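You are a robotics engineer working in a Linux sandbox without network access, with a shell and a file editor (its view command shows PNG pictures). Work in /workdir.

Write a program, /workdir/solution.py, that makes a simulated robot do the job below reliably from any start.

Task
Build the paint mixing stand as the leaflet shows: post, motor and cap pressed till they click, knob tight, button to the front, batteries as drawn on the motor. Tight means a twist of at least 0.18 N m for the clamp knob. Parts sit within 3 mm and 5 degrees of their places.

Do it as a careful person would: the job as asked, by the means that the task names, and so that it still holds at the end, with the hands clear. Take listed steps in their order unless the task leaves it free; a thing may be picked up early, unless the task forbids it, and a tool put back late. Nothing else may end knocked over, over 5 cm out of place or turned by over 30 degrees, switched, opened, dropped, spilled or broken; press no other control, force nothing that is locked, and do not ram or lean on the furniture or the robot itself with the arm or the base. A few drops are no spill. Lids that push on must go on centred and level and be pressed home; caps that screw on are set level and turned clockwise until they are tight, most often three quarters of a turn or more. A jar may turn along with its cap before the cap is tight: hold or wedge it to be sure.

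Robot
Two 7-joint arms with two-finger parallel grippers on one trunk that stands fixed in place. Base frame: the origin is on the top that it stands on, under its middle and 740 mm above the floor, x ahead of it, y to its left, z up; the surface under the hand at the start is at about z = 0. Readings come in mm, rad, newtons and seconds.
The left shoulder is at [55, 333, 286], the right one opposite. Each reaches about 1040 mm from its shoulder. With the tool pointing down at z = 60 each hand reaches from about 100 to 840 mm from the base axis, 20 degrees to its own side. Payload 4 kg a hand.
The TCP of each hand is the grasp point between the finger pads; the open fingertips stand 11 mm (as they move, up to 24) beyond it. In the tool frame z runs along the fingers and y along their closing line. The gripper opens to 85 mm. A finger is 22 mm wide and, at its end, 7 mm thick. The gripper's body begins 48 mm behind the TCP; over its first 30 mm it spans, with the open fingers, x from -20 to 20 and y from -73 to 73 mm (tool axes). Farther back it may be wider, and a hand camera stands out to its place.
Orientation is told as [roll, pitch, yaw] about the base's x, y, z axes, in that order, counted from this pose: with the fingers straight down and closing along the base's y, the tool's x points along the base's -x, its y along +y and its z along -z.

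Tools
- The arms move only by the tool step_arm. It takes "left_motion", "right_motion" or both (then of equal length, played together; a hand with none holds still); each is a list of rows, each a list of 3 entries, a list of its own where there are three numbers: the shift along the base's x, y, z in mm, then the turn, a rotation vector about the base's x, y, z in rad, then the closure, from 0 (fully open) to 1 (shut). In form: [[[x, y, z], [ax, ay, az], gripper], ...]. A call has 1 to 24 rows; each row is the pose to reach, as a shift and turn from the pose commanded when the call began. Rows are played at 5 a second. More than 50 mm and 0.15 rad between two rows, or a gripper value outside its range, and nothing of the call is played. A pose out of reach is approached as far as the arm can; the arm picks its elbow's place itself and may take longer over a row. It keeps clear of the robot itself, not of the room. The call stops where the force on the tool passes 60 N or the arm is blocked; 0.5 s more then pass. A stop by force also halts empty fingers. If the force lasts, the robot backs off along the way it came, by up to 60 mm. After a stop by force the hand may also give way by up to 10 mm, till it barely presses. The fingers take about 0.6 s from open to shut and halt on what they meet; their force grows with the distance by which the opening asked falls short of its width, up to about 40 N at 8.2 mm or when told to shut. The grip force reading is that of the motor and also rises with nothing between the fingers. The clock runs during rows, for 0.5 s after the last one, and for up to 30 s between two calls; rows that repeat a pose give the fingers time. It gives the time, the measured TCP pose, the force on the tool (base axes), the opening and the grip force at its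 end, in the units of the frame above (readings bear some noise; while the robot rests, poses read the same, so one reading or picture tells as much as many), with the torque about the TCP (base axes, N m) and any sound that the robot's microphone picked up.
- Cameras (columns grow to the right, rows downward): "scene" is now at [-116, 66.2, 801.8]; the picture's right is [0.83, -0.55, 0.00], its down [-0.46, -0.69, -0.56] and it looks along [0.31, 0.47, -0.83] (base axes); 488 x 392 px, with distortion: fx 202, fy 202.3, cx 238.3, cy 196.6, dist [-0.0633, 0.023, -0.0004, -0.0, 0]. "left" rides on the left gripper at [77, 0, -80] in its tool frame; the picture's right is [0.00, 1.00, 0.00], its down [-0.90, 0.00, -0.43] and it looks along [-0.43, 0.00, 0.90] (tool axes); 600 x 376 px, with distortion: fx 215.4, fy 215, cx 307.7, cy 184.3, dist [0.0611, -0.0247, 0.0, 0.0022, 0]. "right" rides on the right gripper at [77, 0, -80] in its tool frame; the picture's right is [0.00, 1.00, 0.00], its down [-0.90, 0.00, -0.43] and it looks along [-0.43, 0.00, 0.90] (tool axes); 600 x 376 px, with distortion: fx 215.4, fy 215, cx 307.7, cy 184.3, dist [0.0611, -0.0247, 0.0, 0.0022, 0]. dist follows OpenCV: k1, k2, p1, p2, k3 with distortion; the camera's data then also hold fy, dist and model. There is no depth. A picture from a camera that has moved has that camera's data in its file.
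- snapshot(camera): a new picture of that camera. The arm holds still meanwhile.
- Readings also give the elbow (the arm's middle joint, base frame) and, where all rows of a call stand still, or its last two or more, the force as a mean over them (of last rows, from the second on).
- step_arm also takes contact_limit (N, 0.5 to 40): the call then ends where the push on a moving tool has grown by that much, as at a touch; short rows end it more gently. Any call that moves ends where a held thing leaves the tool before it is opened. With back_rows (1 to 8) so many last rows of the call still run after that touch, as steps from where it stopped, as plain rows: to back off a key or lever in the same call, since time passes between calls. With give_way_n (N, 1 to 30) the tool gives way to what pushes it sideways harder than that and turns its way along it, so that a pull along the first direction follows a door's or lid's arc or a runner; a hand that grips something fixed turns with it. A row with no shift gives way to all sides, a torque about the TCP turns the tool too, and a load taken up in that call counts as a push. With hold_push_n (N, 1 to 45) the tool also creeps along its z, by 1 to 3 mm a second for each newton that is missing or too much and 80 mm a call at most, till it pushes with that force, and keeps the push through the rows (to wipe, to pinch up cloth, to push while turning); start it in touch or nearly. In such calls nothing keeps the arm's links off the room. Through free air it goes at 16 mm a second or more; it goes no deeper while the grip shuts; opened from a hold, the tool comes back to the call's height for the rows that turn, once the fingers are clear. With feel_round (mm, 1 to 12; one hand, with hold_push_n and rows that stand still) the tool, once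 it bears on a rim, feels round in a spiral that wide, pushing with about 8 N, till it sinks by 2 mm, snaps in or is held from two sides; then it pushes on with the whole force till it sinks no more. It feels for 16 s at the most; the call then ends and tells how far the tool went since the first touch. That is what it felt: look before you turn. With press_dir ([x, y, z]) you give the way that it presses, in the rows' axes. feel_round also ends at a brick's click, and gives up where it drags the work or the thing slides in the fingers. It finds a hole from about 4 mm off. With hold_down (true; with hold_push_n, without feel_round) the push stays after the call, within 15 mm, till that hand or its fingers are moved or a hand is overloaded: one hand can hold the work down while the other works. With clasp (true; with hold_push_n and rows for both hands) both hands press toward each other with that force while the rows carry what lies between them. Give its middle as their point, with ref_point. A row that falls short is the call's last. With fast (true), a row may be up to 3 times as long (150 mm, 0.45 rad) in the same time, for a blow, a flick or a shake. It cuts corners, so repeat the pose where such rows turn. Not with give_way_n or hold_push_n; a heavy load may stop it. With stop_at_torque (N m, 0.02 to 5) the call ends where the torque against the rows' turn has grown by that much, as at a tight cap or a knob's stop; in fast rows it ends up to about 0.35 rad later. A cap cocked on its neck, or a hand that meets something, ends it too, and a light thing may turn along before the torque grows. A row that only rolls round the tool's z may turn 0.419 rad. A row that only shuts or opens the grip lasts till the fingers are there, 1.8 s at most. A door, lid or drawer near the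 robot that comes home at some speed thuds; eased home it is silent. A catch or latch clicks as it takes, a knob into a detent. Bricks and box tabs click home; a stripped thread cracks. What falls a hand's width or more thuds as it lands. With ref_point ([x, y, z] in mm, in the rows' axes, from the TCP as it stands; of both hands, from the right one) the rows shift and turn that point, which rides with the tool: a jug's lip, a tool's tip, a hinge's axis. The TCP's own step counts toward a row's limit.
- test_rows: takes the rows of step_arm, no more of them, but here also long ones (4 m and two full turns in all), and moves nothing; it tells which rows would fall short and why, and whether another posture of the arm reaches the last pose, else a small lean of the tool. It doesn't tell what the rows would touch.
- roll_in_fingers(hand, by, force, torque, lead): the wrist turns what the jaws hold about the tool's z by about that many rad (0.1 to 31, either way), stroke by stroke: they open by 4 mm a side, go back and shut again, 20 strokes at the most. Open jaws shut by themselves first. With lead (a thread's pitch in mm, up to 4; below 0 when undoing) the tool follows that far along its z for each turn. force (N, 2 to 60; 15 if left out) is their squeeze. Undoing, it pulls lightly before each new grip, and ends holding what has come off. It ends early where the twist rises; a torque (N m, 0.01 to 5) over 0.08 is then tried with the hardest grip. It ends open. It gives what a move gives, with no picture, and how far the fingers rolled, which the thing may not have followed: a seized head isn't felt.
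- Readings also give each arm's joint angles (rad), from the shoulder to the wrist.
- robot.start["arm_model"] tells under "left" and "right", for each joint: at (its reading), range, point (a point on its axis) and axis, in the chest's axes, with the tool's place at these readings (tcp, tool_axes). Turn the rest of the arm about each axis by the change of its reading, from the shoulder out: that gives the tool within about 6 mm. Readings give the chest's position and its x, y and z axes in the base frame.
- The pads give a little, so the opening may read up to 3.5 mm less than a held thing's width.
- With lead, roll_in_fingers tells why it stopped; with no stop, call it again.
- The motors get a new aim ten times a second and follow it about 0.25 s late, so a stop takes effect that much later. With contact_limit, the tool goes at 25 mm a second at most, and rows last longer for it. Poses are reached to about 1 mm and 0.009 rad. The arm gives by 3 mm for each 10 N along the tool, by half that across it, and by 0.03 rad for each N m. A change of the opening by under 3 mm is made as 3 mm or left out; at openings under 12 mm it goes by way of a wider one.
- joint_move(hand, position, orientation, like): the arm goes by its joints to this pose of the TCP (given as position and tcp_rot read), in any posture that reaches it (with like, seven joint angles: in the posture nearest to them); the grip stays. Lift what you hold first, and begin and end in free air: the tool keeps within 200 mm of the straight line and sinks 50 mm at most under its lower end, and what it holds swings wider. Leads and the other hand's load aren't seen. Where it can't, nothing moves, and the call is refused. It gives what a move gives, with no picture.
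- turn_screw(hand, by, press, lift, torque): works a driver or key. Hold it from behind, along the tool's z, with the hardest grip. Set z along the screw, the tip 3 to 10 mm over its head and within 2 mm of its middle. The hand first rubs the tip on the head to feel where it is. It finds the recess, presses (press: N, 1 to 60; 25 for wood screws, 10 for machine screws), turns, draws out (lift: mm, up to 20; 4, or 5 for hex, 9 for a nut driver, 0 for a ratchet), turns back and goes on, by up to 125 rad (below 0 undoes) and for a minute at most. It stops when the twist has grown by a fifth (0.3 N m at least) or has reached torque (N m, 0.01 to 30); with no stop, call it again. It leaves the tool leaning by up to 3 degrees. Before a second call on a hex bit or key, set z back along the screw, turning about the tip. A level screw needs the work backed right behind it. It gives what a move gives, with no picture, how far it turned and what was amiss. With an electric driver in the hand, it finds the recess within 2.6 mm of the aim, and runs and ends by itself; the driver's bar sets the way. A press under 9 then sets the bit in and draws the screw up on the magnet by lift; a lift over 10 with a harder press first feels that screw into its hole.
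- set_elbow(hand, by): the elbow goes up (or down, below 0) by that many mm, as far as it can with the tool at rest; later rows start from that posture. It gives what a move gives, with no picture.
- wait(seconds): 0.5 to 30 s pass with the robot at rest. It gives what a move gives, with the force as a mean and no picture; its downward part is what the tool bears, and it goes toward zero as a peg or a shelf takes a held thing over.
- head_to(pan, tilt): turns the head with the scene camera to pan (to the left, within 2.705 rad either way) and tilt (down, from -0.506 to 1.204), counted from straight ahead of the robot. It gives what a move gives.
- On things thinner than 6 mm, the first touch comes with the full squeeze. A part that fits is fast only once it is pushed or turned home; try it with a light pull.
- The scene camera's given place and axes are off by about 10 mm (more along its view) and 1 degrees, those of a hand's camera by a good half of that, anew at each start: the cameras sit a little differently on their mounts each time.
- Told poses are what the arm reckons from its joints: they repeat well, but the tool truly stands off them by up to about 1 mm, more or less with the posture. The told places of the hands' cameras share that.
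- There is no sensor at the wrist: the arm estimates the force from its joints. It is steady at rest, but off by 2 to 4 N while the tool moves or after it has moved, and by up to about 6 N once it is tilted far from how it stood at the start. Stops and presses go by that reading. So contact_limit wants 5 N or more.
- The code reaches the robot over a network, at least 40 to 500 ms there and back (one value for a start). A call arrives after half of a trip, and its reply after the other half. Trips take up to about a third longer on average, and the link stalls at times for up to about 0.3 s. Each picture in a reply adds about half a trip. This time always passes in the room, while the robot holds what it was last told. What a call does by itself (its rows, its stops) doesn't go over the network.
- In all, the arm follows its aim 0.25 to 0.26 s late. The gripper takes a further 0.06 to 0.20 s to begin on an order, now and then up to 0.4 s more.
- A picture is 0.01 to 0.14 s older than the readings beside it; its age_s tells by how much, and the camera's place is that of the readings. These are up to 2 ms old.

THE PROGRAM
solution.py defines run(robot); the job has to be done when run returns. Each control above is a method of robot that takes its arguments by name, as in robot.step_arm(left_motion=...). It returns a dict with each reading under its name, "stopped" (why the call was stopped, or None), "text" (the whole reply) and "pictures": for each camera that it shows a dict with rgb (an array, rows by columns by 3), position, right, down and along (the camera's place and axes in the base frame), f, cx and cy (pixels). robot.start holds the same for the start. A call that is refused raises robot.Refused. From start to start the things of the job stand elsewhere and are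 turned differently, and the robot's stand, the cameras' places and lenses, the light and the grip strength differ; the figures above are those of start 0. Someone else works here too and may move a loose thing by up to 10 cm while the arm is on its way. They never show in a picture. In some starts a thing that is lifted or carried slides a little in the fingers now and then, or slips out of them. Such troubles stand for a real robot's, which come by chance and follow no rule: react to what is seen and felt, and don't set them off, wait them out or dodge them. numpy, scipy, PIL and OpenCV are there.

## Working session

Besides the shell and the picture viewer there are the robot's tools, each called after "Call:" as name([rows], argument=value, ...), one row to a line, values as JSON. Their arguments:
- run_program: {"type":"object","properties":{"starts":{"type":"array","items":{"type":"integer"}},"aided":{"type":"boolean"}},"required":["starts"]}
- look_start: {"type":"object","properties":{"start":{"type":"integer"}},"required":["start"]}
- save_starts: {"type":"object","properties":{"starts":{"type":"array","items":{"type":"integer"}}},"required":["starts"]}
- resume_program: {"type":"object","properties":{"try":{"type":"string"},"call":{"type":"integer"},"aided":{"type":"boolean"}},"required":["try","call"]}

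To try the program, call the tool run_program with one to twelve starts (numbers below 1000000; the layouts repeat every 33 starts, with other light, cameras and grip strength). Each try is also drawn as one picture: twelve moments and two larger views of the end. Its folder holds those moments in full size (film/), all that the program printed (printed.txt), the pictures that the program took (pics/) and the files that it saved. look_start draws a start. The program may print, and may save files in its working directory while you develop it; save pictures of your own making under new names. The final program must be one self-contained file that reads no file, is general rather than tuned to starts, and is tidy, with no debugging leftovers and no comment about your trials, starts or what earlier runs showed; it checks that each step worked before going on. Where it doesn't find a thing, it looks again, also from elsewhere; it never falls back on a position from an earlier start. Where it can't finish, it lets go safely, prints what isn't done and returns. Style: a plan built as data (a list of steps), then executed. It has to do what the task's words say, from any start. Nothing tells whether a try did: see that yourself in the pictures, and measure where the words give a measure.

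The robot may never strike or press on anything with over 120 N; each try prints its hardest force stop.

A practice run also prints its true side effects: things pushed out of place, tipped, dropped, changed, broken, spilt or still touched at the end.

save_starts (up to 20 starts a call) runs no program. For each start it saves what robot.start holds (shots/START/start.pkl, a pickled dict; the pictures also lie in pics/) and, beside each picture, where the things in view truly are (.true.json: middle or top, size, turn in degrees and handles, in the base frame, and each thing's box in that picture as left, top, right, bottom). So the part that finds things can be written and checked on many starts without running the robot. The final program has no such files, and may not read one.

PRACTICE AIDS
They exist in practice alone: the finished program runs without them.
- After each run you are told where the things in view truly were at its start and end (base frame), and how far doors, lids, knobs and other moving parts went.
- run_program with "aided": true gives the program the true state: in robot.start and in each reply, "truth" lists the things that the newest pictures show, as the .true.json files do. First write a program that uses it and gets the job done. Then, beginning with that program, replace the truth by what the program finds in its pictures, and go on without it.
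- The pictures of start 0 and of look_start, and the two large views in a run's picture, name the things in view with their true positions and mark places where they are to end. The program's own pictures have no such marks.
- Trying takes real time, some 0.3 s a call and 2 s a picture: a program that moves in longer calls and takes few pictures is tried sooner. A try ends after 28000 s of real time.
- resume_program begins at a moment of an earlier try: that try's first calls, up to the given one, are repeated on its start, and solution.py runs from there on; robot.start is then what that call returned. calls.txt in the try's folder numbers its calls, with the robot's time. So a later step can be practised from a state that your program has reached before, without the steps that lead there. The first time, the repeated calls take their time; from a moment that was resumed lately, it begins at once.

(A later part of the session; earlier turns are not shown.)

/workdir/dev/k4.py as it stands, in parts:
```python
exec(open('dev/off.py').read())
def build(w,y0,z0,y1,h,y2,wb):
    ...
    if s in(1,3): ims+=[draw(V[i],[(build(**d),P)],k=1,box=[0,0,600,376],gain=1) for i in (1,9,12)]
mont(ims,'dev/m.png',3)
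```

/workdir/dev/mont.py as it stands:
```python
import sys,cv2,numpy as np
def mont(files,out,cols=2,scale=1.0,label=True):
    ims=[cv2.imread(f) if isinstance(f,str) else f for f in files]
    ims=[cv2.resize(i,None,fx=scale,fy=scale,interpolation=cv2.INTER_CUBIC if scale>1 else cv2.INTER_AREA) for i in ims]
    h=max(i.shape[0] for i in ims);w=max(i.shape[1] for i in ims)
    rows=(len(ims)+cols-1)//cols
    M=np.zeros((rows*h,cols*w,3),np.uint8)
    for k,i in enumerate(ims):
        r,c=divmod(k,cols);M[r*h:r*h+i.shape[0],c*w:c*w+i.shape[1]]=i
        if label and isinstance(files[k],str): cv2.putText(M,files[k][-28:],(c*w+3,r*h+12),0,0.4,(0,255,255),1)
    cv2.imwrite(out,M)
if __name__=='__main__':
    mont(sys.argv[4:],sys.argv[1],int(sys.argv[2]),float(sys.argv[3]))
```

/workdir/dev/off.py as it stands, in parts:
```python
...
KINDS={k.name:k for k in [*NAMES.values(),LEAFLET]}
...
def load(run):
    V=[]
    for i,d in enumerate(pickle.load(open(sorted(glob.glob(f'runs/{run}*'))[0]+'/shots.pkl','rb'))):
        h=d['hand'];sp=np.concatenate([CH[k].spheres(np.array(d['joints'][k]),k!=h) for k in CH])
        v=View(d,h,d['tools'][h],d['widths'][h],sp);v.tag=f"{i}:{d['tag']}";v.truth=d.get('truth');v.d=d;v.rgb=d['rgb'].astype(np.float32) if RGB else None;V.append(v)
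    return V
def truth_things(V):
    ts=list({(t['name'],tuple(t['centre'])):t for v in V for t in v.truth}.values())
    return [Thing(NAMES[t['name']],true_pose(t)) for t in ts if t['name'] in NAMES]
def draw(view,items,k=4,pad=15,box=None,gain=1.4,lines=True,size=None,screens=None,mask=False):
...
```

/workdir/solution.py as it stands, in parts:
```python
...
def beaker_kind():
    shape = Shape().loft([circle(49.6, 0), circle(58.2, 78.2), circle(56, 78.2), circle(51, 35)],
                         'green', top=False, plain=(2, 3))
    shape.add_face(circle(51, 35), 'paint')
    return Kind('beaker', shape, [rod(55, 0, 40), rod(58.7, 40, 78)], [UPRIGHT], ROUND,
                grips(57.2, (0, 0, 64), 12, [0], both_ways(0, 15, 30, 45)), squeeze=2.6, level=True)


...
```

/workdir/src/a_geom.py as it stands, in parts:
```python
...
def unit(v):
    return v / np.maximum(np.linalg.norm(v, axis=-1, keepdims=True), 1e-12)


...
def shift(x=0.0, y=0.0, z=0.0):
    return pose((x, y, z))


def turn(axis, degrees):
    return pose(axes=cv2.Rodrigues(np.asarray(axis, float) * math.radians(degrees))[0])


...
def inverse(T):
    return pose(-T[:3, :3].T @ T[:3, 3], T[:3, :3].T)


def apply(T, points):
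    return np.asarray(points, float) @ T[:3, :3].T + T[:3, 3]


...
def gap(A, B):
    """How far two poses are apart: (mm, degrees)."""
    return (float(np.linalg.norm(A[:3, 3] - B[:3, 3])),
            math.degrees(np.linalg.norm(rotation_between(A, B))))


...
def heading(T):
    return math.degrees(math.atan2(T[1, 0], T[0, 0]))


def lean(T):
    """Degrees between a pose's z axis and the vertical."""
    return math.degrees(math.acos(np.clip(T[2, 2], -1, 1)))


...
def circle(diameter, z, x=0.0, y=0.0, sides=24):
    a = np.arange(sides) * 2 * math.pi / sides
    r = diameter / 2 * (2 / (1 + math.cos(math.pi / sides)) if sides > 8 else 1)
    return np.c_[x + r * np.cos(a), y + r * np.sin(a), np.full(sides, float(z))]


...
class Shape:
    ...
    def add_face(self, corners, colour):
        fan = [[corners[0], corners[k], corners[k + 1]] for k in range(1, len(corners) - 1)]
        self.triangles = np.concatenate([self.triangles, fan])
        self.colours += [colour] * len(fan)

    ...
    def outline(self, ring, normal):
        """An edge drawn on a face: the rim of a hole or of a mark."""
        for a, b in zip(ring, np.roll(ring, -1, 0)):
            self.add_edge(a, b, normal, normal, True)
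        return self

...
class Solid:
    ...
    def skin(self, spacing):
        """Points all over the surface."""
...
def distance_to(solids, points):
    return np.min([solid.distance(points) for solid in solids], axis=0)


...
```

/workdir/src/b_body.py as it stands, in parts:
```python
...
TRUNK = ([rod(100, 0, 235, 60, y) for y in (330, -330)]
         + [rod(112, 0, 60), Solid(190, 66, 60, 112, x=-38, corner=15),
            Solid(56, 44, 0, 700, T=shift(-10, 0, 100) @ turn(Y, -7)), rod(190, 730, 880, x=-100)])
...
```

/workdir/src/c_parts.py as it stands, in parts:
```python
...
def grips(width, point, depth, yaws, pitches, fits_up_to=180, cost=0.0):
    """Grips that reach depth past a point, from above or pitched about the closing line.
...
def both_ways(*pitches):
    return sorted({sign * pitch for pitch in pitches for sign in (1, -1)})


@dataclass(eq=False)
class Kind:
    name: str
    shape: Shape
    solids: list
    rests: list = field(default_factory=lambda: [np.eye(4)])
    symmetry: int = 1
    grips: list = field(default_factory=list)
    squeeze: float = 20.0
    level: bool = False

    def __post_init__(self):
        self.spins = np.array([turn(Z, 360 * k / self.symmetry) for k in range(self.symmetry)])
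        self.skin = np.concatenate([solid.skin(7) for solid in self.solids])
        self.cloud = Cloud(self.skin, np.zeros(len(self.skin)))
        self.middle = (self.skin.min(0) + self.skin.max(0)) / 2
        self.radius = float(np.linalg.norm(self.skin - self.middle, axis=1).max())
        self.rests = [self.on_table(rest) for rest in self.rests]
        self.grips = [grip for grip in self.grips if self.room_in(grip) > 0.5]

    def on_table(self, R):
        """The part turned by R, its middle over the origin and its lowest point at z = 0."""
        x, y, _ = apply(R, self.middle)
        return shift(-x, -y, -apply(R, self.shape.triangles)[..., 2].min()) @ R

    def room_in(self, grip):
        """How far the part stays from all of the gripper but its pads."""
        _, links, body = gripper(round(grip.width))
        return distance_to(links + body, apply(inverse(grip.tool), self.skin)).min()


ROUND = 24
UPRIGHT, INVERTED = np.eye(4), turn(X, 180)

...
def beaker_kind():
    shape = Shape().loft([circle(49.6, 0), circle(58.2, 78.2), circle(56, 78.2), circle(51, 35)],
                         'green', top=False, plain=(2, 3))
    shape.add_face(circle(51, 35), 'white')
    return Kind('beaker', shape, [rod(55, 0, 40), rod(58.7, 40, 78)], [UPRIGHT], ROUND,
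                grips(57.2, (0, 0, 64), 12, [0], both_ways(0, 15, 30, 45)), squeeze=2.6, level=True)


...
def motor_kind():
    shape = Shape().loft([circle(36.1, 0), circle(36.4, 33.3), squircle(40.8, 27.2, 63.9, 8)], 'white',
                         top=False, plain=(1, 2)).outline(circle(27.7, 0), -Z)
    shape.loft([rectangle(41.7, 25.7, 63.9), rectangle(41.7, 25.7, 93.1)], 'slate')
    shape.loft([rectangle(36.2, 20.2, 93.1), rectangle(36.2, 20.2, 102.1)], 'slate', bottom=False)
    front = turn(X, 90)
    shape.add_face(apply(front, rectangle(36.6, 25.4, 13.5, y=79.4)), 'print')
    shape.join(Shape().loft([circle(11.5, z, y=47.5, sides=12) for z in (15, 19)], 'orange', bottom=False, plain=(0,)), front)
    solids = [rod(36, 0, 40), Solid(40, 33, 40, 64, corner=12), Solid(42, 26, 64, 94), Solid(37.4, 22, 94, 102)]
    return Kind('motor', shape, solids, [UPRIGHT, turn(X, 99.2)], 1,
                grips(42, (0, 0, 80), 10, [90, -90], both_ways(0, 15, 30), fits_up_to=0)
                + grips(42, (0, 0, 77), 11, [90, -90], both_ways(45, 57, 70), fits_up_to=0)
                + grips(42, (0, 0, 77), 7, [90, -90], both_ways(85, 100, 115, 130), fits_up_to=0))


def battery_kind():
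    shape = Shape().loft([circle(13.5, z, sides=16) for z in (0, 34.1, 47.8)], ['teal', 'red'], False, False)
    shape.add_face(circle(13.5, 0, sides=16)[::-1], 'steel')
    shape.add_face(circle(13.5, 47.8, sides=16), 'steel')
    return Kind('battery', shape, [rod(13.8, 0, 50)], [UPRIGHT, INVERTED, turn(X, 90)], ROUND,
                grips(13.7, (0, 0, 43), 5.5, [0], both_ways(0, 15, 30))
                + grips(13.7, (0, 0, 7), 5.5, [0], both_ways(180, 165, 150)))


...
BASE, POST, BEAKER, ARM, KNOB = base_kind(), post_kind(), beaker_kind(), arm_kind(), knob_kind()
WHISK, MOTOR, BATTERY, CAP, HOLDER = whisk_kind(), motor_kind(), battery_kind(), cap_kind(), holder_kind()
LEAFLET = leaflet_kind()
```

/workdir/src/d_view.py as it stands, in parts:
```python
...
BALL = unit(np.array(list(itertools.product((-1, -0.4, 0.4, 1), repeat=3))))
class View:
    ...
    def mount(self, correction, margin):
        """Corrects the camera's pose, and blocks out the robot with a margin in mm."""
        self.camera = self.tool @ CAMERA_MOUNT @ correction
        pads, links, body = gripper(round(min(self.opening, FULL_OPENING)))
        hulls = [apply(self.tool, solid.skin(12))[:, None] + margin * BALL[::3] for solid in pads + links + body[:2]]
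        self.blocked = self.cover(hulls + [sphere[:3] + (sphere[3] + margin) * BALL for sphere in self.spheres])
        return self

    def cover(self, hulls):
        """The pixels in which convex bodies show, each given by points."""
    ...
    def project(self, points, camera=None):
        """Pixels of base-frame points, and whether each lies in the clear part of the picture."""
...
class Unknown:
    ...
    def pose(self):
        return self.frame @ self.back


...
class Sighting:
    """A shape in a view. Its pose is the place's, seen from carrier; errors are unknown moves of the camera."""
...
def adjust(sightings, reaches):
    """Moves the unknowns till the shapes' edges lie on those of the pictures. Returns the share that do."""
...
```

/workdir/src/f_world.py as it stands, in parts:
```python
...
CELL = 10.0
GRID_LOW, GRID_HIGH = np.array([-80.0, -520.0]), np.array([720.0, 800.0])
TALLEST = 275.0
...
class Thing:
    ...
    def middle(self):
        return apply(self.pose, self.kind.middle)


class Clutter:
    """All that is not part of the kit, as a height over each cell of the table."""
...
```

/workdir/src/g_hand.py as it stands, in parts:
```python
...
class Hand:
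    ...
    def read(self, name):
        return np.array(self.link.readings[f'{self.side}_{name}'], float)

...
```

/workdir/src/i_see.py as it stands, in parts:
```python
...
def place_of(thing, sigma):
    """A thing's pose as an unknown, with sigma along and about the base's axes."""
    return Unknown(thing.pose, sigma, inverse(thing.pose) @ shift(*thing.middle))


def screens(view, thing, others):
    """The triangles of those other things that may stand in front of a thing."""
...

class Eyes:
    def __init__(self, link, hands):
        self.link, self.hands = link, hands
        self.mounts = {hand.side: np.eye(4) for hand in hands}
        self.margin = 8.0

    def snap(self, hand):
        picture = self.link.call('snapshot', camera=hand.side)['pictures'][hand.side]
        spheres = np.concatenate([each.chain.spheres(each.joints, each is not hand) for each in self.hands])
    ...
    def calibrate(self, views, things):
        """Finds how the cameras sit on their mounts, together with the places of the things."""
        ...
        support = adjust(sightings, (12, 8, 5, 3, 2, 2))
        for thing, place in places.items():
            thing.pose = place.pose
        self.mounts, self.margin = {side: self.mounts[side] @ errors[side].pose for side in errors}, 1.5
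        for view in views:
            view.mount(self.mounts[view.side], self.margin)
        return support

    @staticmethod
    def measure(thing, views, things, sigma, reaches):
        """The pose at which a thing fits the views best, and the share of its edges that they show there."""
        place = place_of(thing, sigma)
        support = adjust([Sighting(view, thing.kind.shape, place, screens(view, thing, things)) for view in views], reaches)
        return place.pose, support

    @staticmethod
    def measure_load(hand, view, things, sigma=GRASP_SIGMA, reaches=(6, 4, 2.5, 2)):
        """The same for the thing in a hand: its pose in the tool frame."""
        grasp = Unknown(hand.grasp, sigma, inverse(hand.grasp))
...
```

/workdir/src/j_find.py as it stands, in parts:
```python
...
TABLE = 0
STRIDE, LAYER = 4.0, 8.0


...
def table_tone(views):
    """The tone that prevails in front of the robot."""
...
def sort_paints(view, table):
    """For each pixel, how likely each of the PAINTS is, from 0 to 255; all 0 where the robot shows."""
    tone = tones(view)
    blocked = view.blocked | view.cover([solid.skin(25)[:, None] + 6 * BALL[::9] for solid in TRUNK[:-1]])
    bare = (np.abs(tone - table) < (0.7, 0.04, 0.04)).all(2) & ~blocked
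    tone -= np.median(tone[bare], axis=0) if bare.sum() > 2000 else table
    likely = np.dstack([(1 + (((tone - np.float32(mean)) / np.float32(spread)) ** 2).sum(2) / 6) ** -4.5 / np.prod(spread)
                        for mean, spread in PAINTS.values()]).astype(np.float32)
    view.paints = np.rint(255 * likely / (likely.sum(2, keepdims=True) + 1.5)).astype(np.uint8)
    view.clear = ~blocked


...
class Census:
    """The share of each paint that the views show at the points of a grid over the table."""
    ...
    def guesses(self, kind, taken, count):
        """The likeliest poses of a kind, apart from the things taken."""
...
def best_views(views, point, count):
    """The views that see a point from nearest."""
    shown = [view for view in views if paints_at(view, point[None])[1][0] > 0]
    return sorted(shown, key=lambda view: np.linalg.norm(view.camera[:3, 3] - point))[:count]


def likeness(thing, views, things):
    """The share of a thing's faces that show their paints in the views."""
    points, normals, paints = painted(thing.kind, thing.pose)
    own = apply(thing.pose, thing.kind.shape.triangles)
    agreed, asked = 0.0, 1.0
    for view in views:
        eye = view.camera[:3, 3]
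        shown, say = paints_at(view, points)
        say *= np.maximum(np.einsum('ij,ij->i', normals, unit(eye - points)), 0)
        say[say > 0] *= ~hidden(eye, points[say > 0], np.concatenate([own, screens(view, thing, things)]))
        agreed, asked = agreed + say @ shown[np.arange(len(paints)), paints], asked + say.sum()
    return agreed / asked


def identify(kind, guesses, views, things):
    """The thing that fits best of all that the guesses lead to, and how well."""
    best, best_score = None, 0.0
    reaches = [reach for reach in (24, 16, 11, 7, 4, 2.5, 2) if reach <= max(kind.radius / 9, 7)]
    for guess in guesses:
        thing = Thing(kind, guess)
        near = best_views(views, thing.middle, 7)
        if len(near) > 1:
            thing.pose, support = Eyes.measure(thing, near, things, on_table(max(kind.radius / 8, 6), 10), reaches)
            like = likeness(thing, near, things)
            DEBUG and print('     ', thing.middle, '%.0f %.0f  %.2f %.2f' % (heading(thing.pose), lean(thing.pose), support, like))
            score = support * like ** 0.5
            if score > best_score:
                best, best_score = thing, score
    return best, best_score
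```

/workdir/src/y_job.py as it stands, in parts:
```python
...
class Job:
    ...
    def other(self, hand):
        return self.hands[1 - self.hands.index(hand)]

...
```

```bash
cd /workdir && grep -h -o "heard[^,]*" runs/*/printed.txt | cut -c1-60 | sort | uniq -c; grep -h -o "stopped[^#]*" runs/01[245]*/printed.txt | cut -c1-70 | sort | uniq -c | sort -rn | head; grep -h "roll_in" runs/014_start22/printed.txt | cut -c1-420; grep -A14 "^knob" runs/014_start22/printed.txt | cut -c1-220
```

```text
      1 heard: snap stopped in row 5 (left h
      4 heard: snap']
      1 heard: thud'
      6 stopped in row 5 (left h
      3 stopped in row 9 (right hand): the force on the tool changed by as muc
      3 stopped in row 6 (left h
      3 stopped in row 5 (left hand): the force on the tool changed by as much
      2 stopped: the twist at the wrist rose to the torque asked for']
      2 stopped in row 10 (left hand): the force on the tool changed by as muc
      1 stopped: {stopped}')
      1 stopped: stopped in row 2 (left hand): the force on the tool changed b
      1 stopped in row 7 (left hand): the force on the tool changed by as much
      1 stopped in row 4 (left hand): the force on the tool changed by as much
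#151 t336 roll_in_fingers l  {'by': 8, 'force': 20, 'torque': 0.35, 'lead': 1.0} [293.9 185.3 176.8] [ -1.2   1.3 126.6] F [0.2 0.4 0.9] w 45.2 0.0 q [ 0.33  0.11 -0.25  2.24  0.05  0.78  0.31] ['fingers rolled: 7.994', 'strokes: 4']
#152 t372 roll_in_fingers l  {'by': 8, 'force': 20, 'torque': 0.35, 'lead': 1.0} [294.1 185.7 175.9] [-1.7 -1.2 28. ] F [-0.5 -0.4 -1.4] w 45.2 0.1 q [ 0.11  0.12 -0.48  2.24  0.08  0.76  2.01] ['fingers rolled: 7.994', 'strokes: 4']
#153 t417 roll_in_fingers l  {'by': 8, 'force': 20, 'torque': 0.35, 'lead': 1.0} [294.2 186.8 175.2] [ -1.8   1.4 109.7] F [-0.3 -0.8 -0.2] w 45.2 0.0 q [ 0.24  0.11 -0.34  2.25  0.07  0.76  0.6 ] ['fingers rolled: 7.994', 'strokes: 4']
#154 t455 roll_in_fingers l  {'by': 8, 'force': 20, 'torque': 0.35, 'lead': 1.0} [294.2 185.9 174. ] [-1.2 -2.1 11.5] F [ 0.4  1.4 -0.4] w 45.2 0.0 q [-0.56  0.48 -1.48  2.23  0.64  0.93  1.63] ['fingers rolled: 7.994', 'strokes: 4']
#155 t496 roll_in_fingers l  {'by': 8, 'force': 20, 'torque': 0.35, 'lead': 1.0} [293.8 185.9 174.2] [-2.1  1.2 97.7] F [ 1.1 -0.3 -0.7] w 46.1 0.1 q [-0.4   0.23 -1.09  2.24  0.3   0.78  0.54] ['fingers rolled: 5.655', 'strokes: 5', 'stopped: the twist at the wrist rose to the torque asked for']
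knob [('left', 0, 1, np.float64(3.1))]
#131 t266 joint_move r  {'position': [320.0896949593326, -599.7517564017235, 390.0599999750667], 'orientation': [8.802424833476152e-08, -0.0005997699237212384, 2.9659582746593305], 'like': [-0.8038127167575029, 0.1447656
#133 t272 joint_move l  {'position': [348.94903007438865, 368.5241067911422, 105.15883718523156], 'orientation': [-0.00010315392928317291, -0.000876520911963663, 1.0156315930689064], 'like': [-0.1362703241270555, 0.31828
   [41] SEE knob 0.66 mid [348.6  368.97   9.42] yaw 58.2 lean 0.0 moved [-0.51  0.36  0.04] [-0.   -0.    0.04] TRUE [349.0, 369.0, 10.0] -92.0 0 [0.0, 19.0]
   [42] SEE knob 0.60 mid [348.76 369.07   9.52] yaw 58.3 lean 0.0 moved [0.16 0.09 0.1 ] [-0.    0.    0.05] TRUE [349.0, 369.0, 10.0] -92.0 0 [0.0, 19.0]
#137 t276 step_arm l 3 {'contact_limit': 9} [348.9 368.5  30.1] [-0.2 -0.1 58.3] F [-0.3  0.8 -1.7] w 44.4 0.1 q [-0.16  0.55 -0.02  2.36  0.05  0.23  2.21] []
   [43] HELD knob 0.54 mid [348.71 368.26  39.77] yaw 58.2 lean 0.4 moved [ 0.03 -0.45  0.33] [-0.44  0.17 -0.02] TRUE [349.0, 369.0, 39.0] -92.0 0 [30.0, 49.0]
   [44] HELD knob 0.60 mid [293.92 184.9  200.49] yaw 44.8 lean 1.4 moved [-0.21 -0.41  0.51] [-0.29  0.27 -0.03] TRUE [295.0, 185.0, 200.0] -105.0 1 [190.0, 210.0]
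   [44] SEE post 0.72 mid [293.8  183.66  87.28] yaw 89.8 lean 1.3 moved [-0.46  0.07  0.02] [-0.    0.    0.04] TRUE [295.0, 185.0, 86.0] -180.0 0 [18.0, 154.0]
   [45] HELD knob 0.55 mid [294.01 184.81 171.35] yaw 44.6 lean 1.4 moved [-0.1  -0.02  0.17] [-0.14  0.2  -0.04] TRUE [295.0, 185.0, 170.0] -105.0 1 [161.0, 180.0]
   [45] SEE post 0.72 mid [293.49 184.15  87.33] yaw 89.7 lean 1.2 moved [-0.3   0.49  0.05] [ 0.04  0.06 -0.12] TRUE [295.0, 185.0, 86.0] -180.0 0 [18.0, 154.0]
#147 t288 step_arm l 5 {'contact_limit': 6} [294.  185.7 178.7] [-0.9 -0.1 44.7] F [-0.1 -0.2  0.3] w 30.4 43.9 q [ 0.27  0.12 -0.3   2.22  0.04  0.8   1.76] ["stopped in row 5 (left hand): the force on the tool changed 
   proud -0.16425825943133532 off [ 0.38 -1.  ]
   [46] HELD knob 0.46 mid [293.8  184.52 159.1 ] yaw 44.5 lean 1.4 moved [-0.06 -0.09  0.15] [ 0.04 -0.02 -0.05] TRUE [295.0, 185.0, 158.0] -106.0 0 [148.0, 167.0]
#149 t292 step_arm l 15 {'hold_push_n': 5} [294.1 185.8 178.7] [-0.9 -0.1 44.7] F [-1.4 -1.7  5. ] w 30.4 44.8 q [ 0.26  0.11 -0.3   2.22  0.04  0.8   1.76] []
```

```bash
cd /workdir && python - <<'E'
s=open('src/c_parts.py').read()
s=s.replace("shape.add_face(circle(51, 35), 'white')","shape.add_face(circle(51, 35), 'paint')")
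s=s.replace("""[UPRIGHT, INVERTED, turn(X, 90)], ROUND,
                grips(13.7, (0, 0, 43), 5.5, [0], both_ways(0, 15, 30))
                + grips(13.7, (0, 0, 7), 5.5, [0], both_ways(180, 165, 150)))""","""[UPRIGHT, turn(X, 90)], ROUND,
                grips(13.7, (0, 0, 43), 5.5, [0], both_ways(0, 15, 30))
                + grips(13.7, (0, 0, 7), 5.5, [0], both_ways(180, 165, 150))
                + grips(13.7, (0, 0, 42), 4, [0], both_ways(45, 60), cost=0.5)
                + grips(13.7, (0, 0, 8), 4, [0], both_ways(135, 120), cost=0.5))""")
s+='''
IN_HOLDER = {WHISK: [shift(47.1, 0, 30)],
             BATTERY: [shift(x, 0, 6) @ way for x in (-5, -47) for way in (UPRIGHT, shift(z=50) @ INVERTED)]}
'''
open('src/c_parts.py','w').write(s)

s=open('src/j_find.py').read()
old=s[s.index("def identify("):]
new='''def identify(kind, guesses, views, things):
    """The thing that fits best of all that the guesses lead to, or None if none fits well."""
    best, best_score = None, LEAST_SCORE
    reaches = [reach for reach in (24, 16, 11, 7, 4, 2.5, 2) if reach <= max(kind.radius / 9, 7)]
    for guess in guesses:
        thing = Thing(kind, guess)
        near = best_views(views, thing.middle, 7)
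        if len(near) > 1:
            thing.pose, support, _ = measure(thing, near, things, on_table(max(kind.radius / 8, 6), 10), reaches)
            score = support * math.sqrt(likeness(thing, near, things))
            DEBUG and print('     ', thing.middle, '%.0f %.0f  %.2f %.2f' % (heading(thing.pose), lean(thing.pose), support, score))
            if score > best_score and not any(overlap(thing, other) for other in things):
                best, best_score = thing, score
    if best: best.score = best_score
    return best


def overlap(thing, other):
    if other.kind is HOLDER and thing.kind in IN_HOLDER:
        return False
    return distance_to(other.kind.solids, apply(inverse(other.pose), thing.middle)) < 0


def find(kinds, views, things, low, high):
    """Adds to the things one of each of the kinds, found between two corners. Returns the kinds not found."""
    census, missing = Census(views, low, high), []
    for kind in kinds:
        held = [other.pose @ seat for other in things if other.kind is HOLDER for seat in IN_HOLDER.get(kind, ())]
        thing = identify(kind, held + census.guesses(kind, things, 4), views, things)
        things += [thing] if thing else []
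        missing += [] if thing else [kind]
    return missing


def carve(views, things):
    """The clutter: what, rising from the table, keeps all views from seeing the table behind it."""
    cells = Clutter.cells()
    levels = np.r_[0, np.arange(1.5 * CELL, TALLEST, CELL)]
    points = np.concatenate([np.dstack([cells, np.full(cells.shape[:2], z)])[None] for z in levels])
    asked, through = np.zeros((2, points[..., 0].size))
    for view in views:
        known = view.cover([apply(thing.pose, solid.skin(30))[:, None] + 2 * BALL[::9]
                            for thing in things for solid in thing.kind.solids])
        table = ndimage.binary_erosion(view.paints[..., TABLE] > 150) & ~known
        uv, seen = view.project(points.reshape(-1, 3))
        u, v = np.rint(uv[seen]).astype(int).T
        asked[seen] += view.clear[v, u] & ~known[v, u]
        through[seen] += view.clear[v, u] & table[v, u]
    empty = (through > 0.2 * asked).reshape(points.shape[:3])
    bare = empty[0].copy()
    standing = np.cumprod(~empty, axis=0).sum(0)
    heights = np.where(standing > 1, (standing + 0.5) * CELL, 0)
    outlines = [apply(thing.pose, thing.kind.skin) for thing in things] + [solid.skin(10) for solid in TRUNK[:5]]
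    explained = cKDTree(np.concatenate(outlines)[:, :2]).query(cells, distance_upper_bound=20)[0] < 16
    rows, columns = (np.flatnonzero(ndimage.binary_opening(bare, iterations=2).any(axis)) for axis in (1, 0))
    beyond = np.ones_like(bare)
    beyond[rows[0] + 2:, :columns[-1] - 1] = False
    heights[explained | beyond] = 0
    return Clutter(heights, (heights == 0) & ~beyond)
'''
s=s.replace(old,new).replace("STRIDE, LAYER = 4.0, 8.0","STRIDE, LAYER = 4.0, 8.0\nLEAST_SCORE = 0.42")
open('src/j_find.py','w').write(s)

s=open('src/i_see.py').read()
old=s[s.index("    @staticmethod\n    def measure(thing"):s.index("    @staticmethod\n    def measure_load")]
s=s.replace(old,"")
s=s.replace('''class Eyes:''','''def measure(thing, views, things, sigma, reaches):
    """The pose at which a thing fits the views best, the share of its edges that they show there, and their number."""
    place = place_of(thing, sigma)
    sightings = [Sighting(view, thing.kind.shape, place, screens(view, thing, things)) for view in views]
    support = adjust(sightings, reaches)
    return place.pose, support, sum(sighting.count for sighting in sightings)


class Eyes:''')
open('src/i_see.py','w').write(s)
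E
cat > dev/k5.py <<'E'
exec(open('dev/off.py').read())
RGB=False;DEBUG=len(sys.argv)>2
for run in eval(sys.argv[1]):
    V=load(run);truth=truth_things(V);truth+=[Thing(LEAFLET,shift(*t['centre'][:2])@turn(Z,t['yaw'])) for v in V for t in v.truth if 'leaflet' in t['name']]
    V=[v for v in V if 'survey' in v.tag][:14]
    e=Eyes(None,[]);e.mounts={'left':np.eye(4),'right':np.eye(4)}
    t0=time.time()
    for v in V: v.mount(np.eye(4),8)
    tb={s:table_tone([v for v in V if v.side==s]) for s in e.mounts}
    for v in V: sort_paints(v,tb[v.side])
    def err(t):
        c=[u for u in truth if u.kind is t.kind]
        if not c: return ''
        u=min(c,key=lambda u:np.linalg.norm(u.middle-t.middle))
        return '%.1f/%.0f'%(np.linalg.norm(u.middle-t.middle),min(gap(u.pose@s,t.pose)[1] for s in t.kind.spins))
    things=[];LEAST_SCORE=.25;find([BASE],V,things,(100,-300),(500,640));LEAST_SCORE=.42
    s=e.calibrate(V,things)
    for v in V: sort_paints(v,tb[v.side])
    miss=find((LEAFLET,HOLDER,ARM,MOTOR,BEAKER,POST,CAP,KNOB,WHISK,BATTERY,BATTERY,LEAFLET),V,things,(-40,-520),(640,760))
    e.calibrate(V,things)
    for v in V: sort_paints(v,tb[v.side])
    cl=carve(V,things)
    print(run[4:],*[f'{t.kind.name[:4]} {t.score:.2f} {err(t)} |' for t in things],[k.name for k in miss],'%.0fs'%(time.time()-t0),flush=True)
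    pickle.dump(([(t.kind.name,t.pose) for t in things],cl.heights,cl.bare),open(f'dev/w_{run[4:]}.pkl','wb'))
E
cat > dev/k6.py <<'E'
exec(open('dev/off.py').read())
ims=[]
for s in eval(sys.argv[1]):
    ts,H,bare=pickle.load(open(f'dev/w_start{s}.pkl','rb'))
    im=cv2.applyColorMap(np.clip(H/280*255,0,255).astype(np.uint8),cv2.COLORMAP_JET);im[H==0]=200;im[bare]=255
    im=cv2.resize(im,None,fx=4,fy=4,interpolation=cv2.INTER_NEAREST)
    for k,T in ts:
        for p in apply(T,KINDS[k].skin)[::2]:
            i,j=((p[:2]-GRID_LOW)*.4).astype(int)
            if 0<=i<im.shape[0] and 0<=j<im.shape[1]: im[i,j]=0
    im=np.ascontiguousarray(im[::-1,::-1]);cv2.putText(im,str(s),(3,20),0,.7,(255,0,255),2);ims.append(im)
mont(ims,'dev/m.png',3)
E
python dev/k5.py "['016_start%d'%i for i in range(6)]" > /tmp/a.txt & python dev/k5.py "['016_start%d'%i for i in range(6,12)]" > /tmp/b.txt; wait; cat /tmp/a.txt /tmp/b.txt; python dev/k6.py "range(12)"
```

```text
start0 base 0.47 0.2/0 | leaf 0.74 4.9/0 | hold 0.72 0.3/0 | arm 0.78 0.7/0 | moto 0.77 0.6/0 | beak 0.62 1.2/3 | post 0.70 0.8/1 | cap 0.69 0.6/0 | knob 0.70 0.3/7 | whis 0.68 1.0/3 | batt 0.75 0.8/6 | batt 0.52 0.5/6 | leaf 0.67 3.7/0 | [] 19s
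start1 base 0.54 1.8/0 | leaf 0.73 2.9/0 | hold 0.72 1.5/0 | arm 0.68 2.2/0 | moto 0.61 2.3/0 | beak 0.63 1.4/3 | post 0.61 1.9/0 | cap 0.66 1.2/1 | knob 0.64 2.1/7 | whis 0.82 1.4/1 | batt 0.64 1.4/6 | batt 0.52 2.5/1 | ['leaflet'] 19s
start2 base 0.49 2.1/0 | leaf 0.70 2.0/0 | hold 0.71 1.8/0 | arm 0.76 2.2/0 | moto 0.75 2.4/0 | beak 0.67 1.7/6 | post 0.66 2.0/1 | cap 0.66 1.9/1 | knob 0.68 1.9/3 | whis 0.69 1.7/3 | batt 0.63 1.7/6 | batt 0.54 1.8/180 | leaf 0.47 144.1/2 | [] 20s
start3 base 0.39 1.0/0 | leaf 0.74 2.1/1 | hold 0.74 0.2/0 | arm 0.69 0.7/0 | moto 0.73 0.8/0 | beak 0.64 0.5/4 | post 0.66 1.0/0 | cap 0.70 0.8/0 | knob 0.73 0.7/1 | whis 0.75 0.3/1 | batt 0.73 0.7/4 | batt 0.54 0.4/2 | ['leaflet'] 19s
start4 base 0.54 0.8/0 | leaf 0.86 2.0/0 | hold 0.66 0.8/0 | arm 0.72 0.7/0 | moto 0.66 1.3/0 | beak 0.62 1.3/0 | post 0.76 1.6/90 | cap 0.69 1.2/0 | knob 0.71 0.9/4 | whis 0.73 1.2/6 | batt 0.75 1.0/7 | batt 0.53 1.2/0 | leaf 0.78 4.7/0 | [] 21s
start5 base 0.47 1.2/0 | leaf 0.81 5.4/0 | hold 0.68 0.7/0 | arm 0.74 0.6/0 | moto 0.62 1.6/1 | beak 0.66 1.4/7 | post 0.71 1.4/0 | cap 0.67 1.0/0 | knob 0.68 0.6/5 | whis 0.69 1.4/4 | batt 0.68 1.3/7 | batt 0.51 0.7/7 | leaf 0.69 4.5/0 | [] 20s
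start6 base 0.43 1.4/0 | leaf 0.55 4.1/0 | hold 0.71 1.3/1 | arm 0.70 0.9/0 | moto 0.70 1.2/0 | beak 0.67 0.7/7 | post 0.70 1.1/90 | cap 0.68 0.8/0 | knob 0.73 0.5/5 | whis 0.77 0.8/7 | batt 0.67 1.0/1 | batt 0.54 1.7/2 | ['leaflet'] 19s
start7 base 0.44 1.2/0 | leaf 0.87 3.2/0 | hold 0.77 1.0/0 | arm 0.81 1.9/0 | moto 0.70 1.7/0 | beak 0.70 0.8/5 | post 0.75 2.3/90 | cap 0.73 1.1/1 | knob 0.73 1.2/3 | whis 0.83 0.4/3 | batt 0.74 1.0/0 | batt 0.63 1.4/3 | ['leaflet'] 20s
start8 base 0.36 1.4/0 | leaf 0.81 3.5/0 | hold 0.72 0.5/0 | arm 0.62 1.1/0 | moto 0.74 1.3/0 | beak 0.68 0.7/6 | post 0.67 0.9/0 | cap 0.68 1.0/0 | knob 0.68 0.7/3 | whis 0.67 0.6/1 | batt 0.68 0.6/5 | batt 0.54 0.5/1 | leaf 0.72 3.1/0 | [] 22s
start9 base 0.32 1.3/0 | leaf 0.81 3.3/0 | hold 0.71 0.9/0 | arm 0.74 0.9/0 | moto 0.64 1.4/0 | beak 0.68 1.2/6 | post 0.64 1.7/90 | cap 0.70 0.9/0 | knob 0.67 1.0/2 | whis 0.77 0.8/0 | batt 0.67 0.6/6 | batt 0.52 1.4/1 | leaf 0.58 138.3/0 | [] 21s
start10 base 0.43 0.8/0 | leaf 0.66 3.6/0 | hold 0.56 0.5/0 | arm 0.64 1.1/0 | moto 0.56 1.1/0 | beak 0.63 0.7/2 | post 0.56 0.8/0 | cap 0.65 0.8/0 | knob 0.56 0.4/0 | whis 0.69 1.0/1 | batt 0.58 0.5/5 | batt 0.49 0.7/3 | ['leaflet'] 20s
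start11 base 0.33 1.3/0 | leaf 0.73 4.1/0 | hold 0.72 0.6/0 | arm 0.74 0.7/0 | moto 0.63 1.6/0 | beak 0.69 0.9/1 | post 0.65 0.6/0 | cap 0.71 0.2/0 | knob 0.68 1.0/6 | whis 0.78 1.0/3 | batt 0.63 0.7/7 | batt 0.56 0.7/3 | leaf 0.67 3.4/0 | [] 20s
```

View /workdir/dev/m.png

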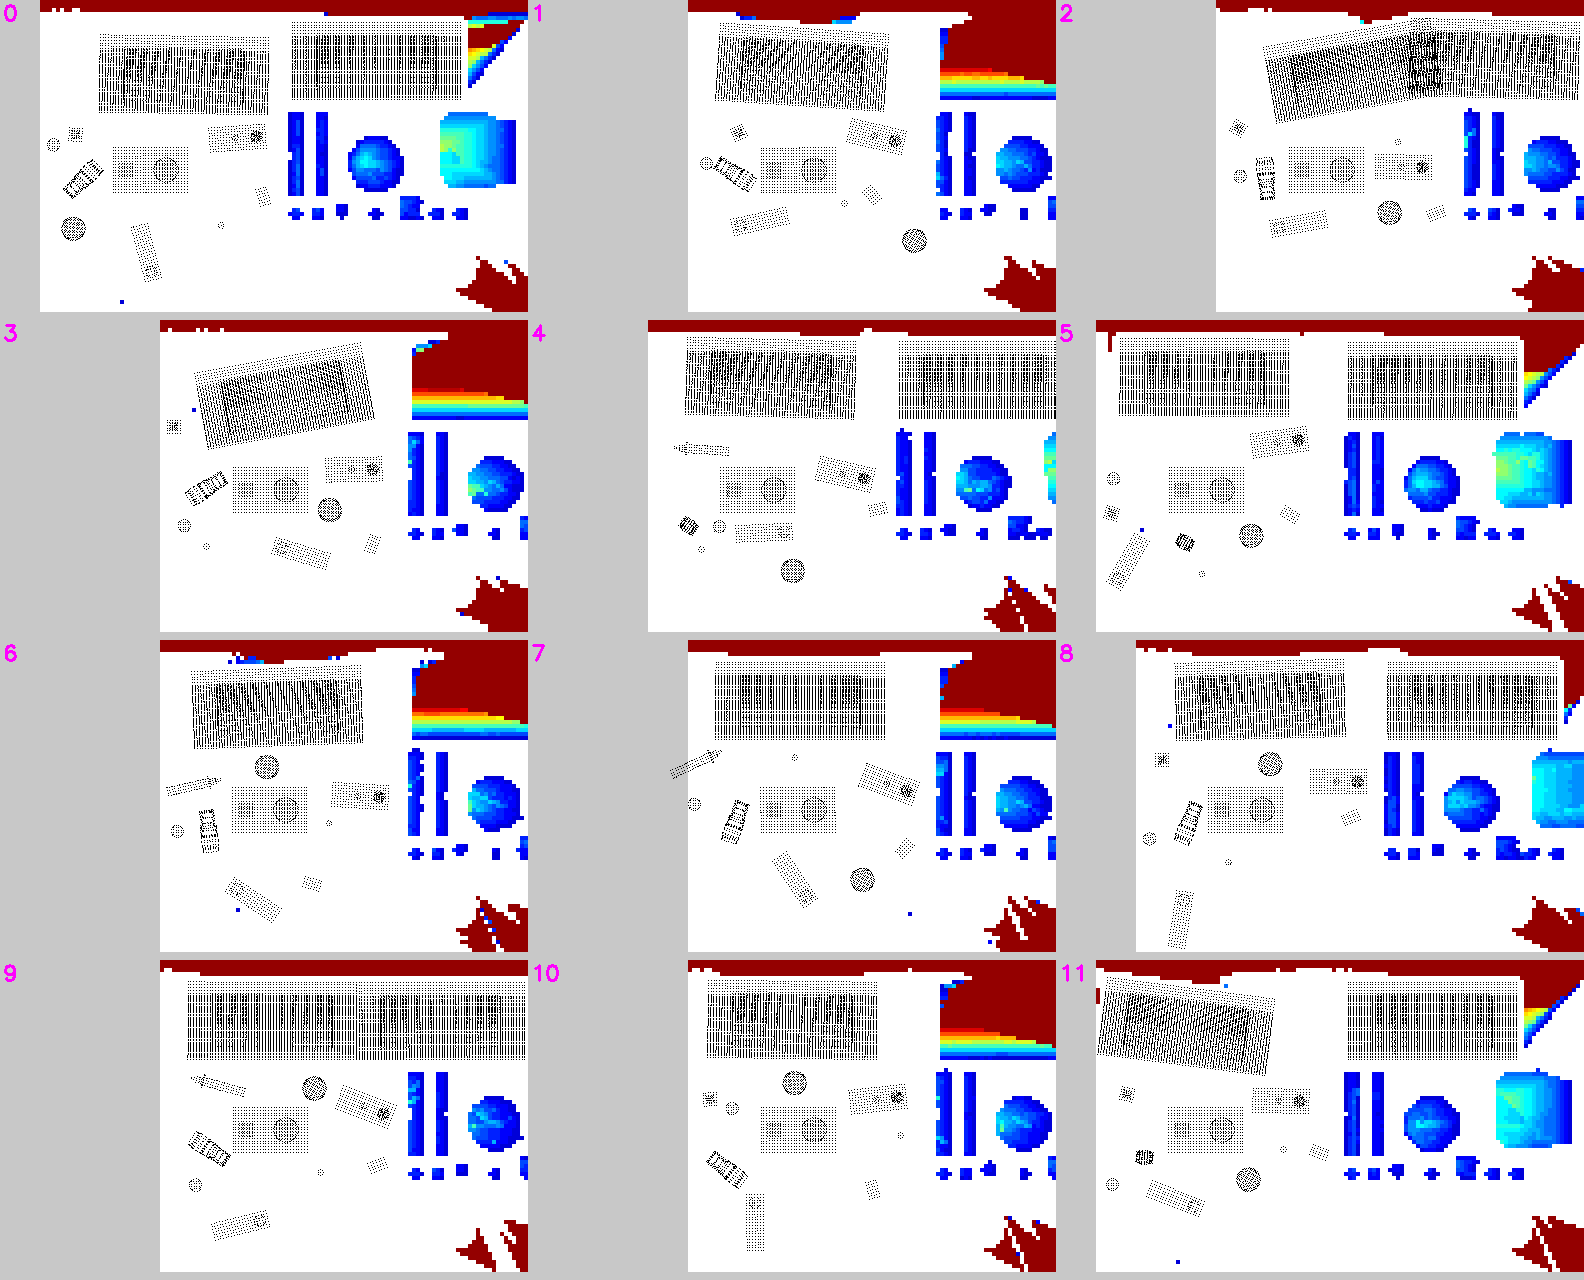

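```bash
cd /workdir && python dev/k5.py "['016_start2']" 1 | grep -A12 "^   battery" | cut -c1-80; cat > dev/k7.py <<'E'
exec(open('dev/off.py').read())
ims=[]
for s in (2,10):
    run=f'016_start{s}';V=load(run);m,ts=pickle.load(open(f'dev/cal_{run}.pkl','rb'));H=[T for k,T in ts if k=='holder'][0]
    for v in V: v.mount(m[v.side],2)
    tb={s:table_tone([v for v in V if v.side==s]) for s in m}
    for v in V: sort_paints(v,tb[v.side])
    th=Thing(BATTERY,H@IN_HOLDER[BATTERY][1])
    pal=np.array([[170,210,170],[160,110,60],[0,0,0],[255,255,255],[0,220,0],[60,150,200],[0,120,255],[0,0,255],[140,140,0]],float)
    for v in best_views(V[:14],th.middle,7):
        c=v.project(th.middle)[0].astype(int);b=[max(c[0]-25,0),max(c[1]-25,0),c[0]+25,c[1]+25]
        a=draw(v,[(BATTERY.shape,th.pose)],k=4,box=b,gain=1.2,lines=False)
        p=cv2.resize((v.paints[b[1]:b[3],b[0]:b[2]]/255@pal).astype(np.uint8),None,fx=4,fy=4,interpolation=0)[::-1,::-1]
        ims.append(np.vstack([a,p]))
mont(ims,'dev/m.png',7)
E
python dev/k7.py
```

```text
   battery [0.27, 0.3, 0.29, 0.28, 0.24]
      [302.71 -63.17  29.03] -89 0  0.75 0.54
      [302.42 -62.72  29.09] -90 180  0.71 0.52
      [305.11 -20.5   29.18] -92 0  0.37 0.02
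      [303.6  -18.35  29.2 ] -88 180  0.45 0.04
      [365.61 -55.39  24.17] 2 0  0.72 0.63
      [ 176.38 -220.22    6.76] 20 90  0.22 0.10
      [ 176.11 -249.71    6.87] 100 90  0.30 0.14
      [ 163.55 -293.48    7.01] 66 90  0.26 0.12
      [ 194.02 -279.74    6.64] -51 90  0.29 0.14
   battery [0.3, 0.29, 0.28, 0.24]
      [302.71 -63.17  29.03] -89 0  0.75 0.54
      [302.42 -62.72  29.09] -90 180  0.71 0.52
      [305.11 -20.5   29.18] -92 0  0.37 0.02
      [303.6  -18.35  29.2 ] -88 180  0.45 0.04
      [ 176.38 -220.22    6.76] 20 90  0.22 0.10
      [ 176.11 -249.71    6.87] 100 90  0.30 0.14
      [ 163.55 -293.48    7.01] 66 90  0.26 0.12
      [ 194.02 -279.74    6.64] -51 90  0.29 0.14
   leaflet [0.54, 0.47, 0.45, 0.43]
      [ 570.77 -294.5   131.49] -91 0  0.56 0.47
      [ 569.71 -296.11  131.25] 93 0  0.30 0.20
      [ 583.82 -169.93  132.15] -80 0  0.48 0.40
```

View /workdir/dev/m.png

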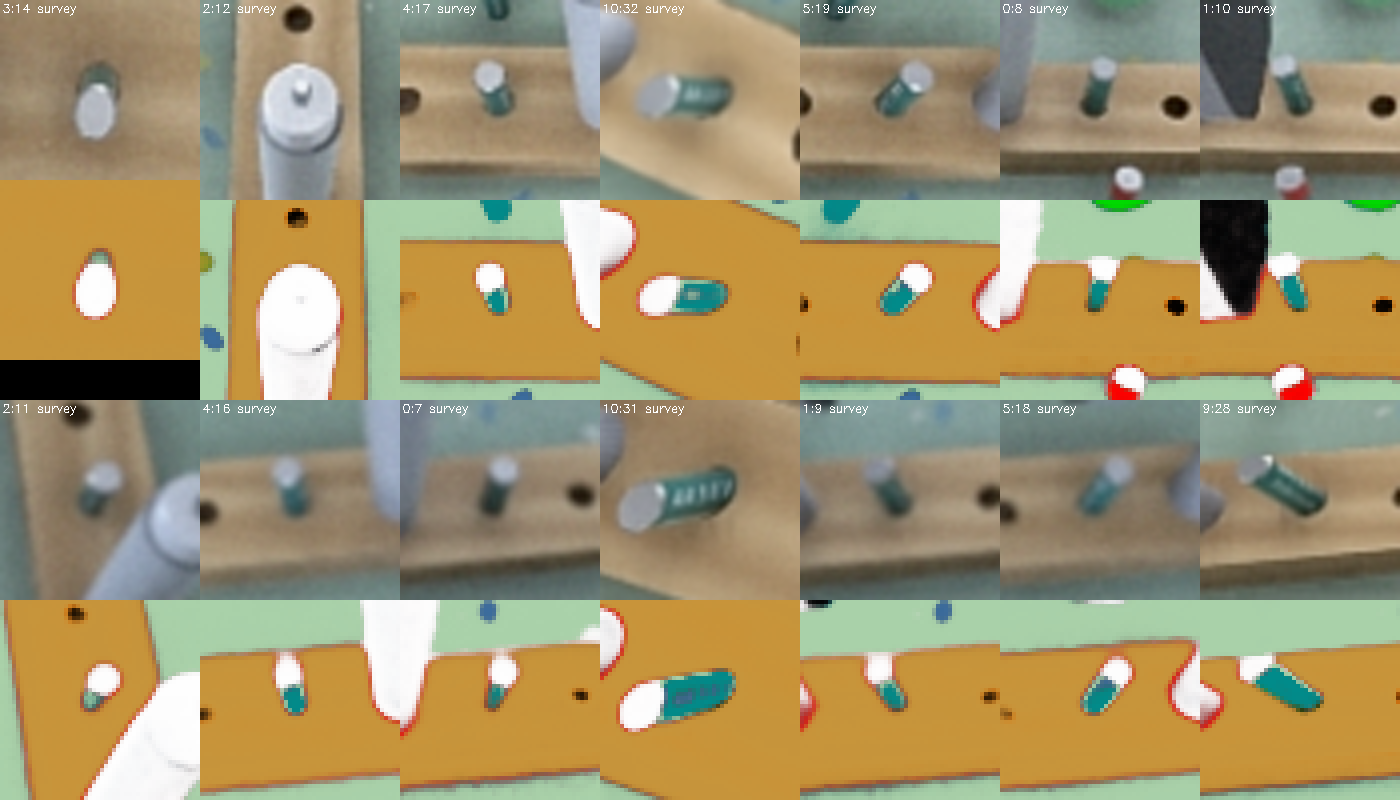

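```bash
cd /workdir && python - <<'E'
s=open('src/c_parts.py').read()
s=s.replace("""    level: bool = False
""","""    level: bool = False
    twin: np.ndarray = None
""")
s=s.replace("""class Kind:
""","""class Kind:
    \"\"\"A kind of part. Its twin is a turn that changes its colours but not its outline.\"\"\"
""")
s=s.replace("[UPRIGHT, turn(X, 99.2)], 1,","[UPRIGHT, turn(X, 99.2), turn(X, 93) @ turn(Z, 180)], 1,")
s=s.replace("both_ways(85, 100, 115, 130), fits_up_to=0))","both_ways(85, 100, 115, 130), fits_up_to=0), twin=turn(Z, 180))")
s=s.replace("both_ways(135, 120), cost=0.5))","both_ways(135, 120), cost=0.5), twin=END_OVER_END)")
s=s.replace("UPRIGHT, INVERTED = np.eye(4), turn(X, 180)","UPRIGHT, END_OVER_END = np.eye(4), shift(z=50) @ turn(X, 180)")
s=s.replace("""[shift(x, 0, 6) @ way for x in (-5, -47) for way in (UPRIGHT, shift(z=50) @ INVERTED)]}""","""[shift(x, 0, 6) @ END_OVER_END for x in (-5, -47)]}""")
s=s.replace("""shift(47.1, 0, 30)],
             BATTERY""","""shift(47.1, 0, 30)], BATTERY""")
open('src/c_parts.py','w').write(s)
s=open('src/y_job.py').read().replace("@ INVERTED","@ turn(X, 180)");open('src/y_job.py','w').write(s)
s=open('src/j_find.py').read()
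s=s.replace("keepdims=True) + 1.5)","keepdims=True) + 8)")
s=s.replace("unit(eye - points)), 0)\n","unit(eye - points)), 0) ** 2\n")
s=s.replace("agreed, asked = 0.0, 1.0","agreed, asked = 0.0, 0.5")
s=s.replace("""def identify(""",'''def twin_lead(thing, views, things):
    """How much more the views look like a thing's twin than like the thing."""
    if thing.kind.twin is None:
        return 0.0
    others = [other for other in things if other is not thing]
    return likeness(Thing(thing.kind, thing.pose @ thing.kind.twin), views, others) - likeness(thing, views, others)


def identify(''')
s=s.replace("""            score = support * math""","""            lead = twin_lead(thing, near, things)
            if lead > 0:
                thing.pose = thing.pose @ kind.twin
            thing.lead = abs(lead)
            score = support * math""")
s=s.replace("""    heights[explained | beyond] = 0
""","""    heights[explained | beyond] = 0
    heights[(heights < 40) & (ndimage.convolve((heights > 0).astype(int), np.ones((3, 3), int)) < 3)] = 0
""")
open('src/j_find.py','w').write(s)
s=open('dev/k5.py').read()
s=s.replace("miss=find((LEAFLET,HOLDER,","by=things[0].middle[1];find([LEAFLET],V,things,(300,by-400),(700,by+400));miss=find((HOLDER,").replace("BATTERY,BATTERY,LEAFLET),V,things,(-40,-520),(640,760))","BATTERY,BATTERY),V,things,(-60,-420),(600,800))").replace("{t.score:.2f} {err(t)} |'","{t.score:.2f} {err(t)}'+(f' L{t.lead:.2f}' if t.lead else '')+' |'")
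open('dev/k5.py','w').write(s)
E
python dev/k5.py "['016_start%d'%i for i in range(6)]+['014_start22','014_start26']" > /tmp/a.txt & python dev/k5.py "['016_start%d'%i for i in range(6,12)]+['014_start13']" > /tmp/b.txt; wait; cat /tmp/a.txt /tmp/b.txt | awk -F'|' '{print $1,$2,$5,$6,$11,$12,$13}'
```

```text
start0 base 0.46 0.4/0   leaf 0.74 5.1/0   moto 0.77 0.5/0 L0.03   beak 0.65 1.2/2   batt 0.74 0.9/6 L0.29   batt 0.57 0.5/6 L0.04   [] 19s
start1 base 0.54 1.8/0   leaf 0.72 2.9/0   moto 0.61 2.3/0 L0.04   beak 0.62 1.4/3   batt 0.66 1.4/6 L0.28   batt 0.55 2.5/1 L0.06   [] 20s
start2 base 0.49 2.1/0   leaf 0.70 2.0/0   moto 0.75 2.4/0 L0.03   beak 0.65 1.8/7   batt 0.63 1.6/7 L0.34   batt 0.54 2.3/2 L0.01   [] 20s
start3 base 0.38 1.0/0   leaf 0.70 2.1/1   moto 0.73 0.8/0 L0.04   beak 0.61 0.5/4   batt 0.72 0.7/4 L0.30   batt 0.58 0.4/2 L0.06   [] 19s
start4 base 0.54 0.8/0   leaf 0.77 4.7/0   moto 0.65 1.4/0 L0.04   beak 0.60 1.3/0   batt 0.74 1.0/7 L0.30   batt 0.57 1.2/0 L0.06   [] 20s
start5 base 0.47 1.3/0   leaf 0.80 5.5/0   moto 0.62 1.6/1 L0.04   beak 0.64 1.5/7   batt 0.68 1.3/7 L0.32   batt 0.56 0.8/7 L0.02   [] 18s
start22 base 0.50 0.4/0   leaf 0.58 4.1/0   moto 0.62 0.9/0 L0.03   beak 0.66 0.9/5   batt 0.66 0.4/1 L0.30   batt 0.60 0.7/0 L0.06   [] 17s
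start26 base 0.45 2.3/0   leaf 0.78 1.7/0   moto 0.63 2.2/180 L0.01   beak 0.64 1.9/5   batt 0.63 1.3/7 L0.30   batt 0.56 2.4/2 L0.03   [] 17s
start6 base 0.43 1.4/0   leaf 0.65 3.7/0   moto 0.70 1.0/0 L0.03   beak 0.63 0.5/6   batt 0.70 0.9/1 L0.24   batt 0.55 1.4/3 L0.04   [] 18s
start7 base 0.44 1.2/0   leaf 0.87 3.2/0   moto 0.70 1.7/0 L0.04   beak 0.67 0.9/5   batt 0.73 1.0/0 L0.34   batt 0.67 1.4/3 L0.06   [] 19s
start8 base 0.35 1.4/0   leaf 0.71 3.1/0   moto 0.74 1.3/0 L0.04   beak 0.66 0.7/7   batt 0.68 0.5/5 L0.34   batt 0.57 0.5/1 L0.07   [] 19s
start9 base 0.31 1.7/0   leaf 0.80 2.8/0   moto 0.64 1.8/0 L0.04   beak 0.64 1.6/6   batt 0.68 0.9/6 L0.29   batt 0.57 1.9/1 L0.04   [] 18s
start10 base 0.42 0.8/0   leaf 0.65 3.6/0   moto 0.57 1.1/0 L0.04   beak 0.60 0.7/2   batt 0.59 0.6/2 L0.20   batt 0.53 0.6/3 L0.04   [] 18s
start11 base 0.32 1.3/0   leaf 0.73 4.3/0   moto 0.63 1.6/0 L0.07   beak 0.67 1.0/1   batt 0.64 0.8/6 L0.25   batt 0.61 0.6/3 L0.04   [] 18s
start13 base 0.52 0.7/0   leaf 0.77 3.4/0   moto 0.59 0.9/0 L0.03   beak 0.58 1.1/5   batt 0.69 1.1/3 L0.32   batt 0.52 0.7/0 L0.01   [] 17s
```

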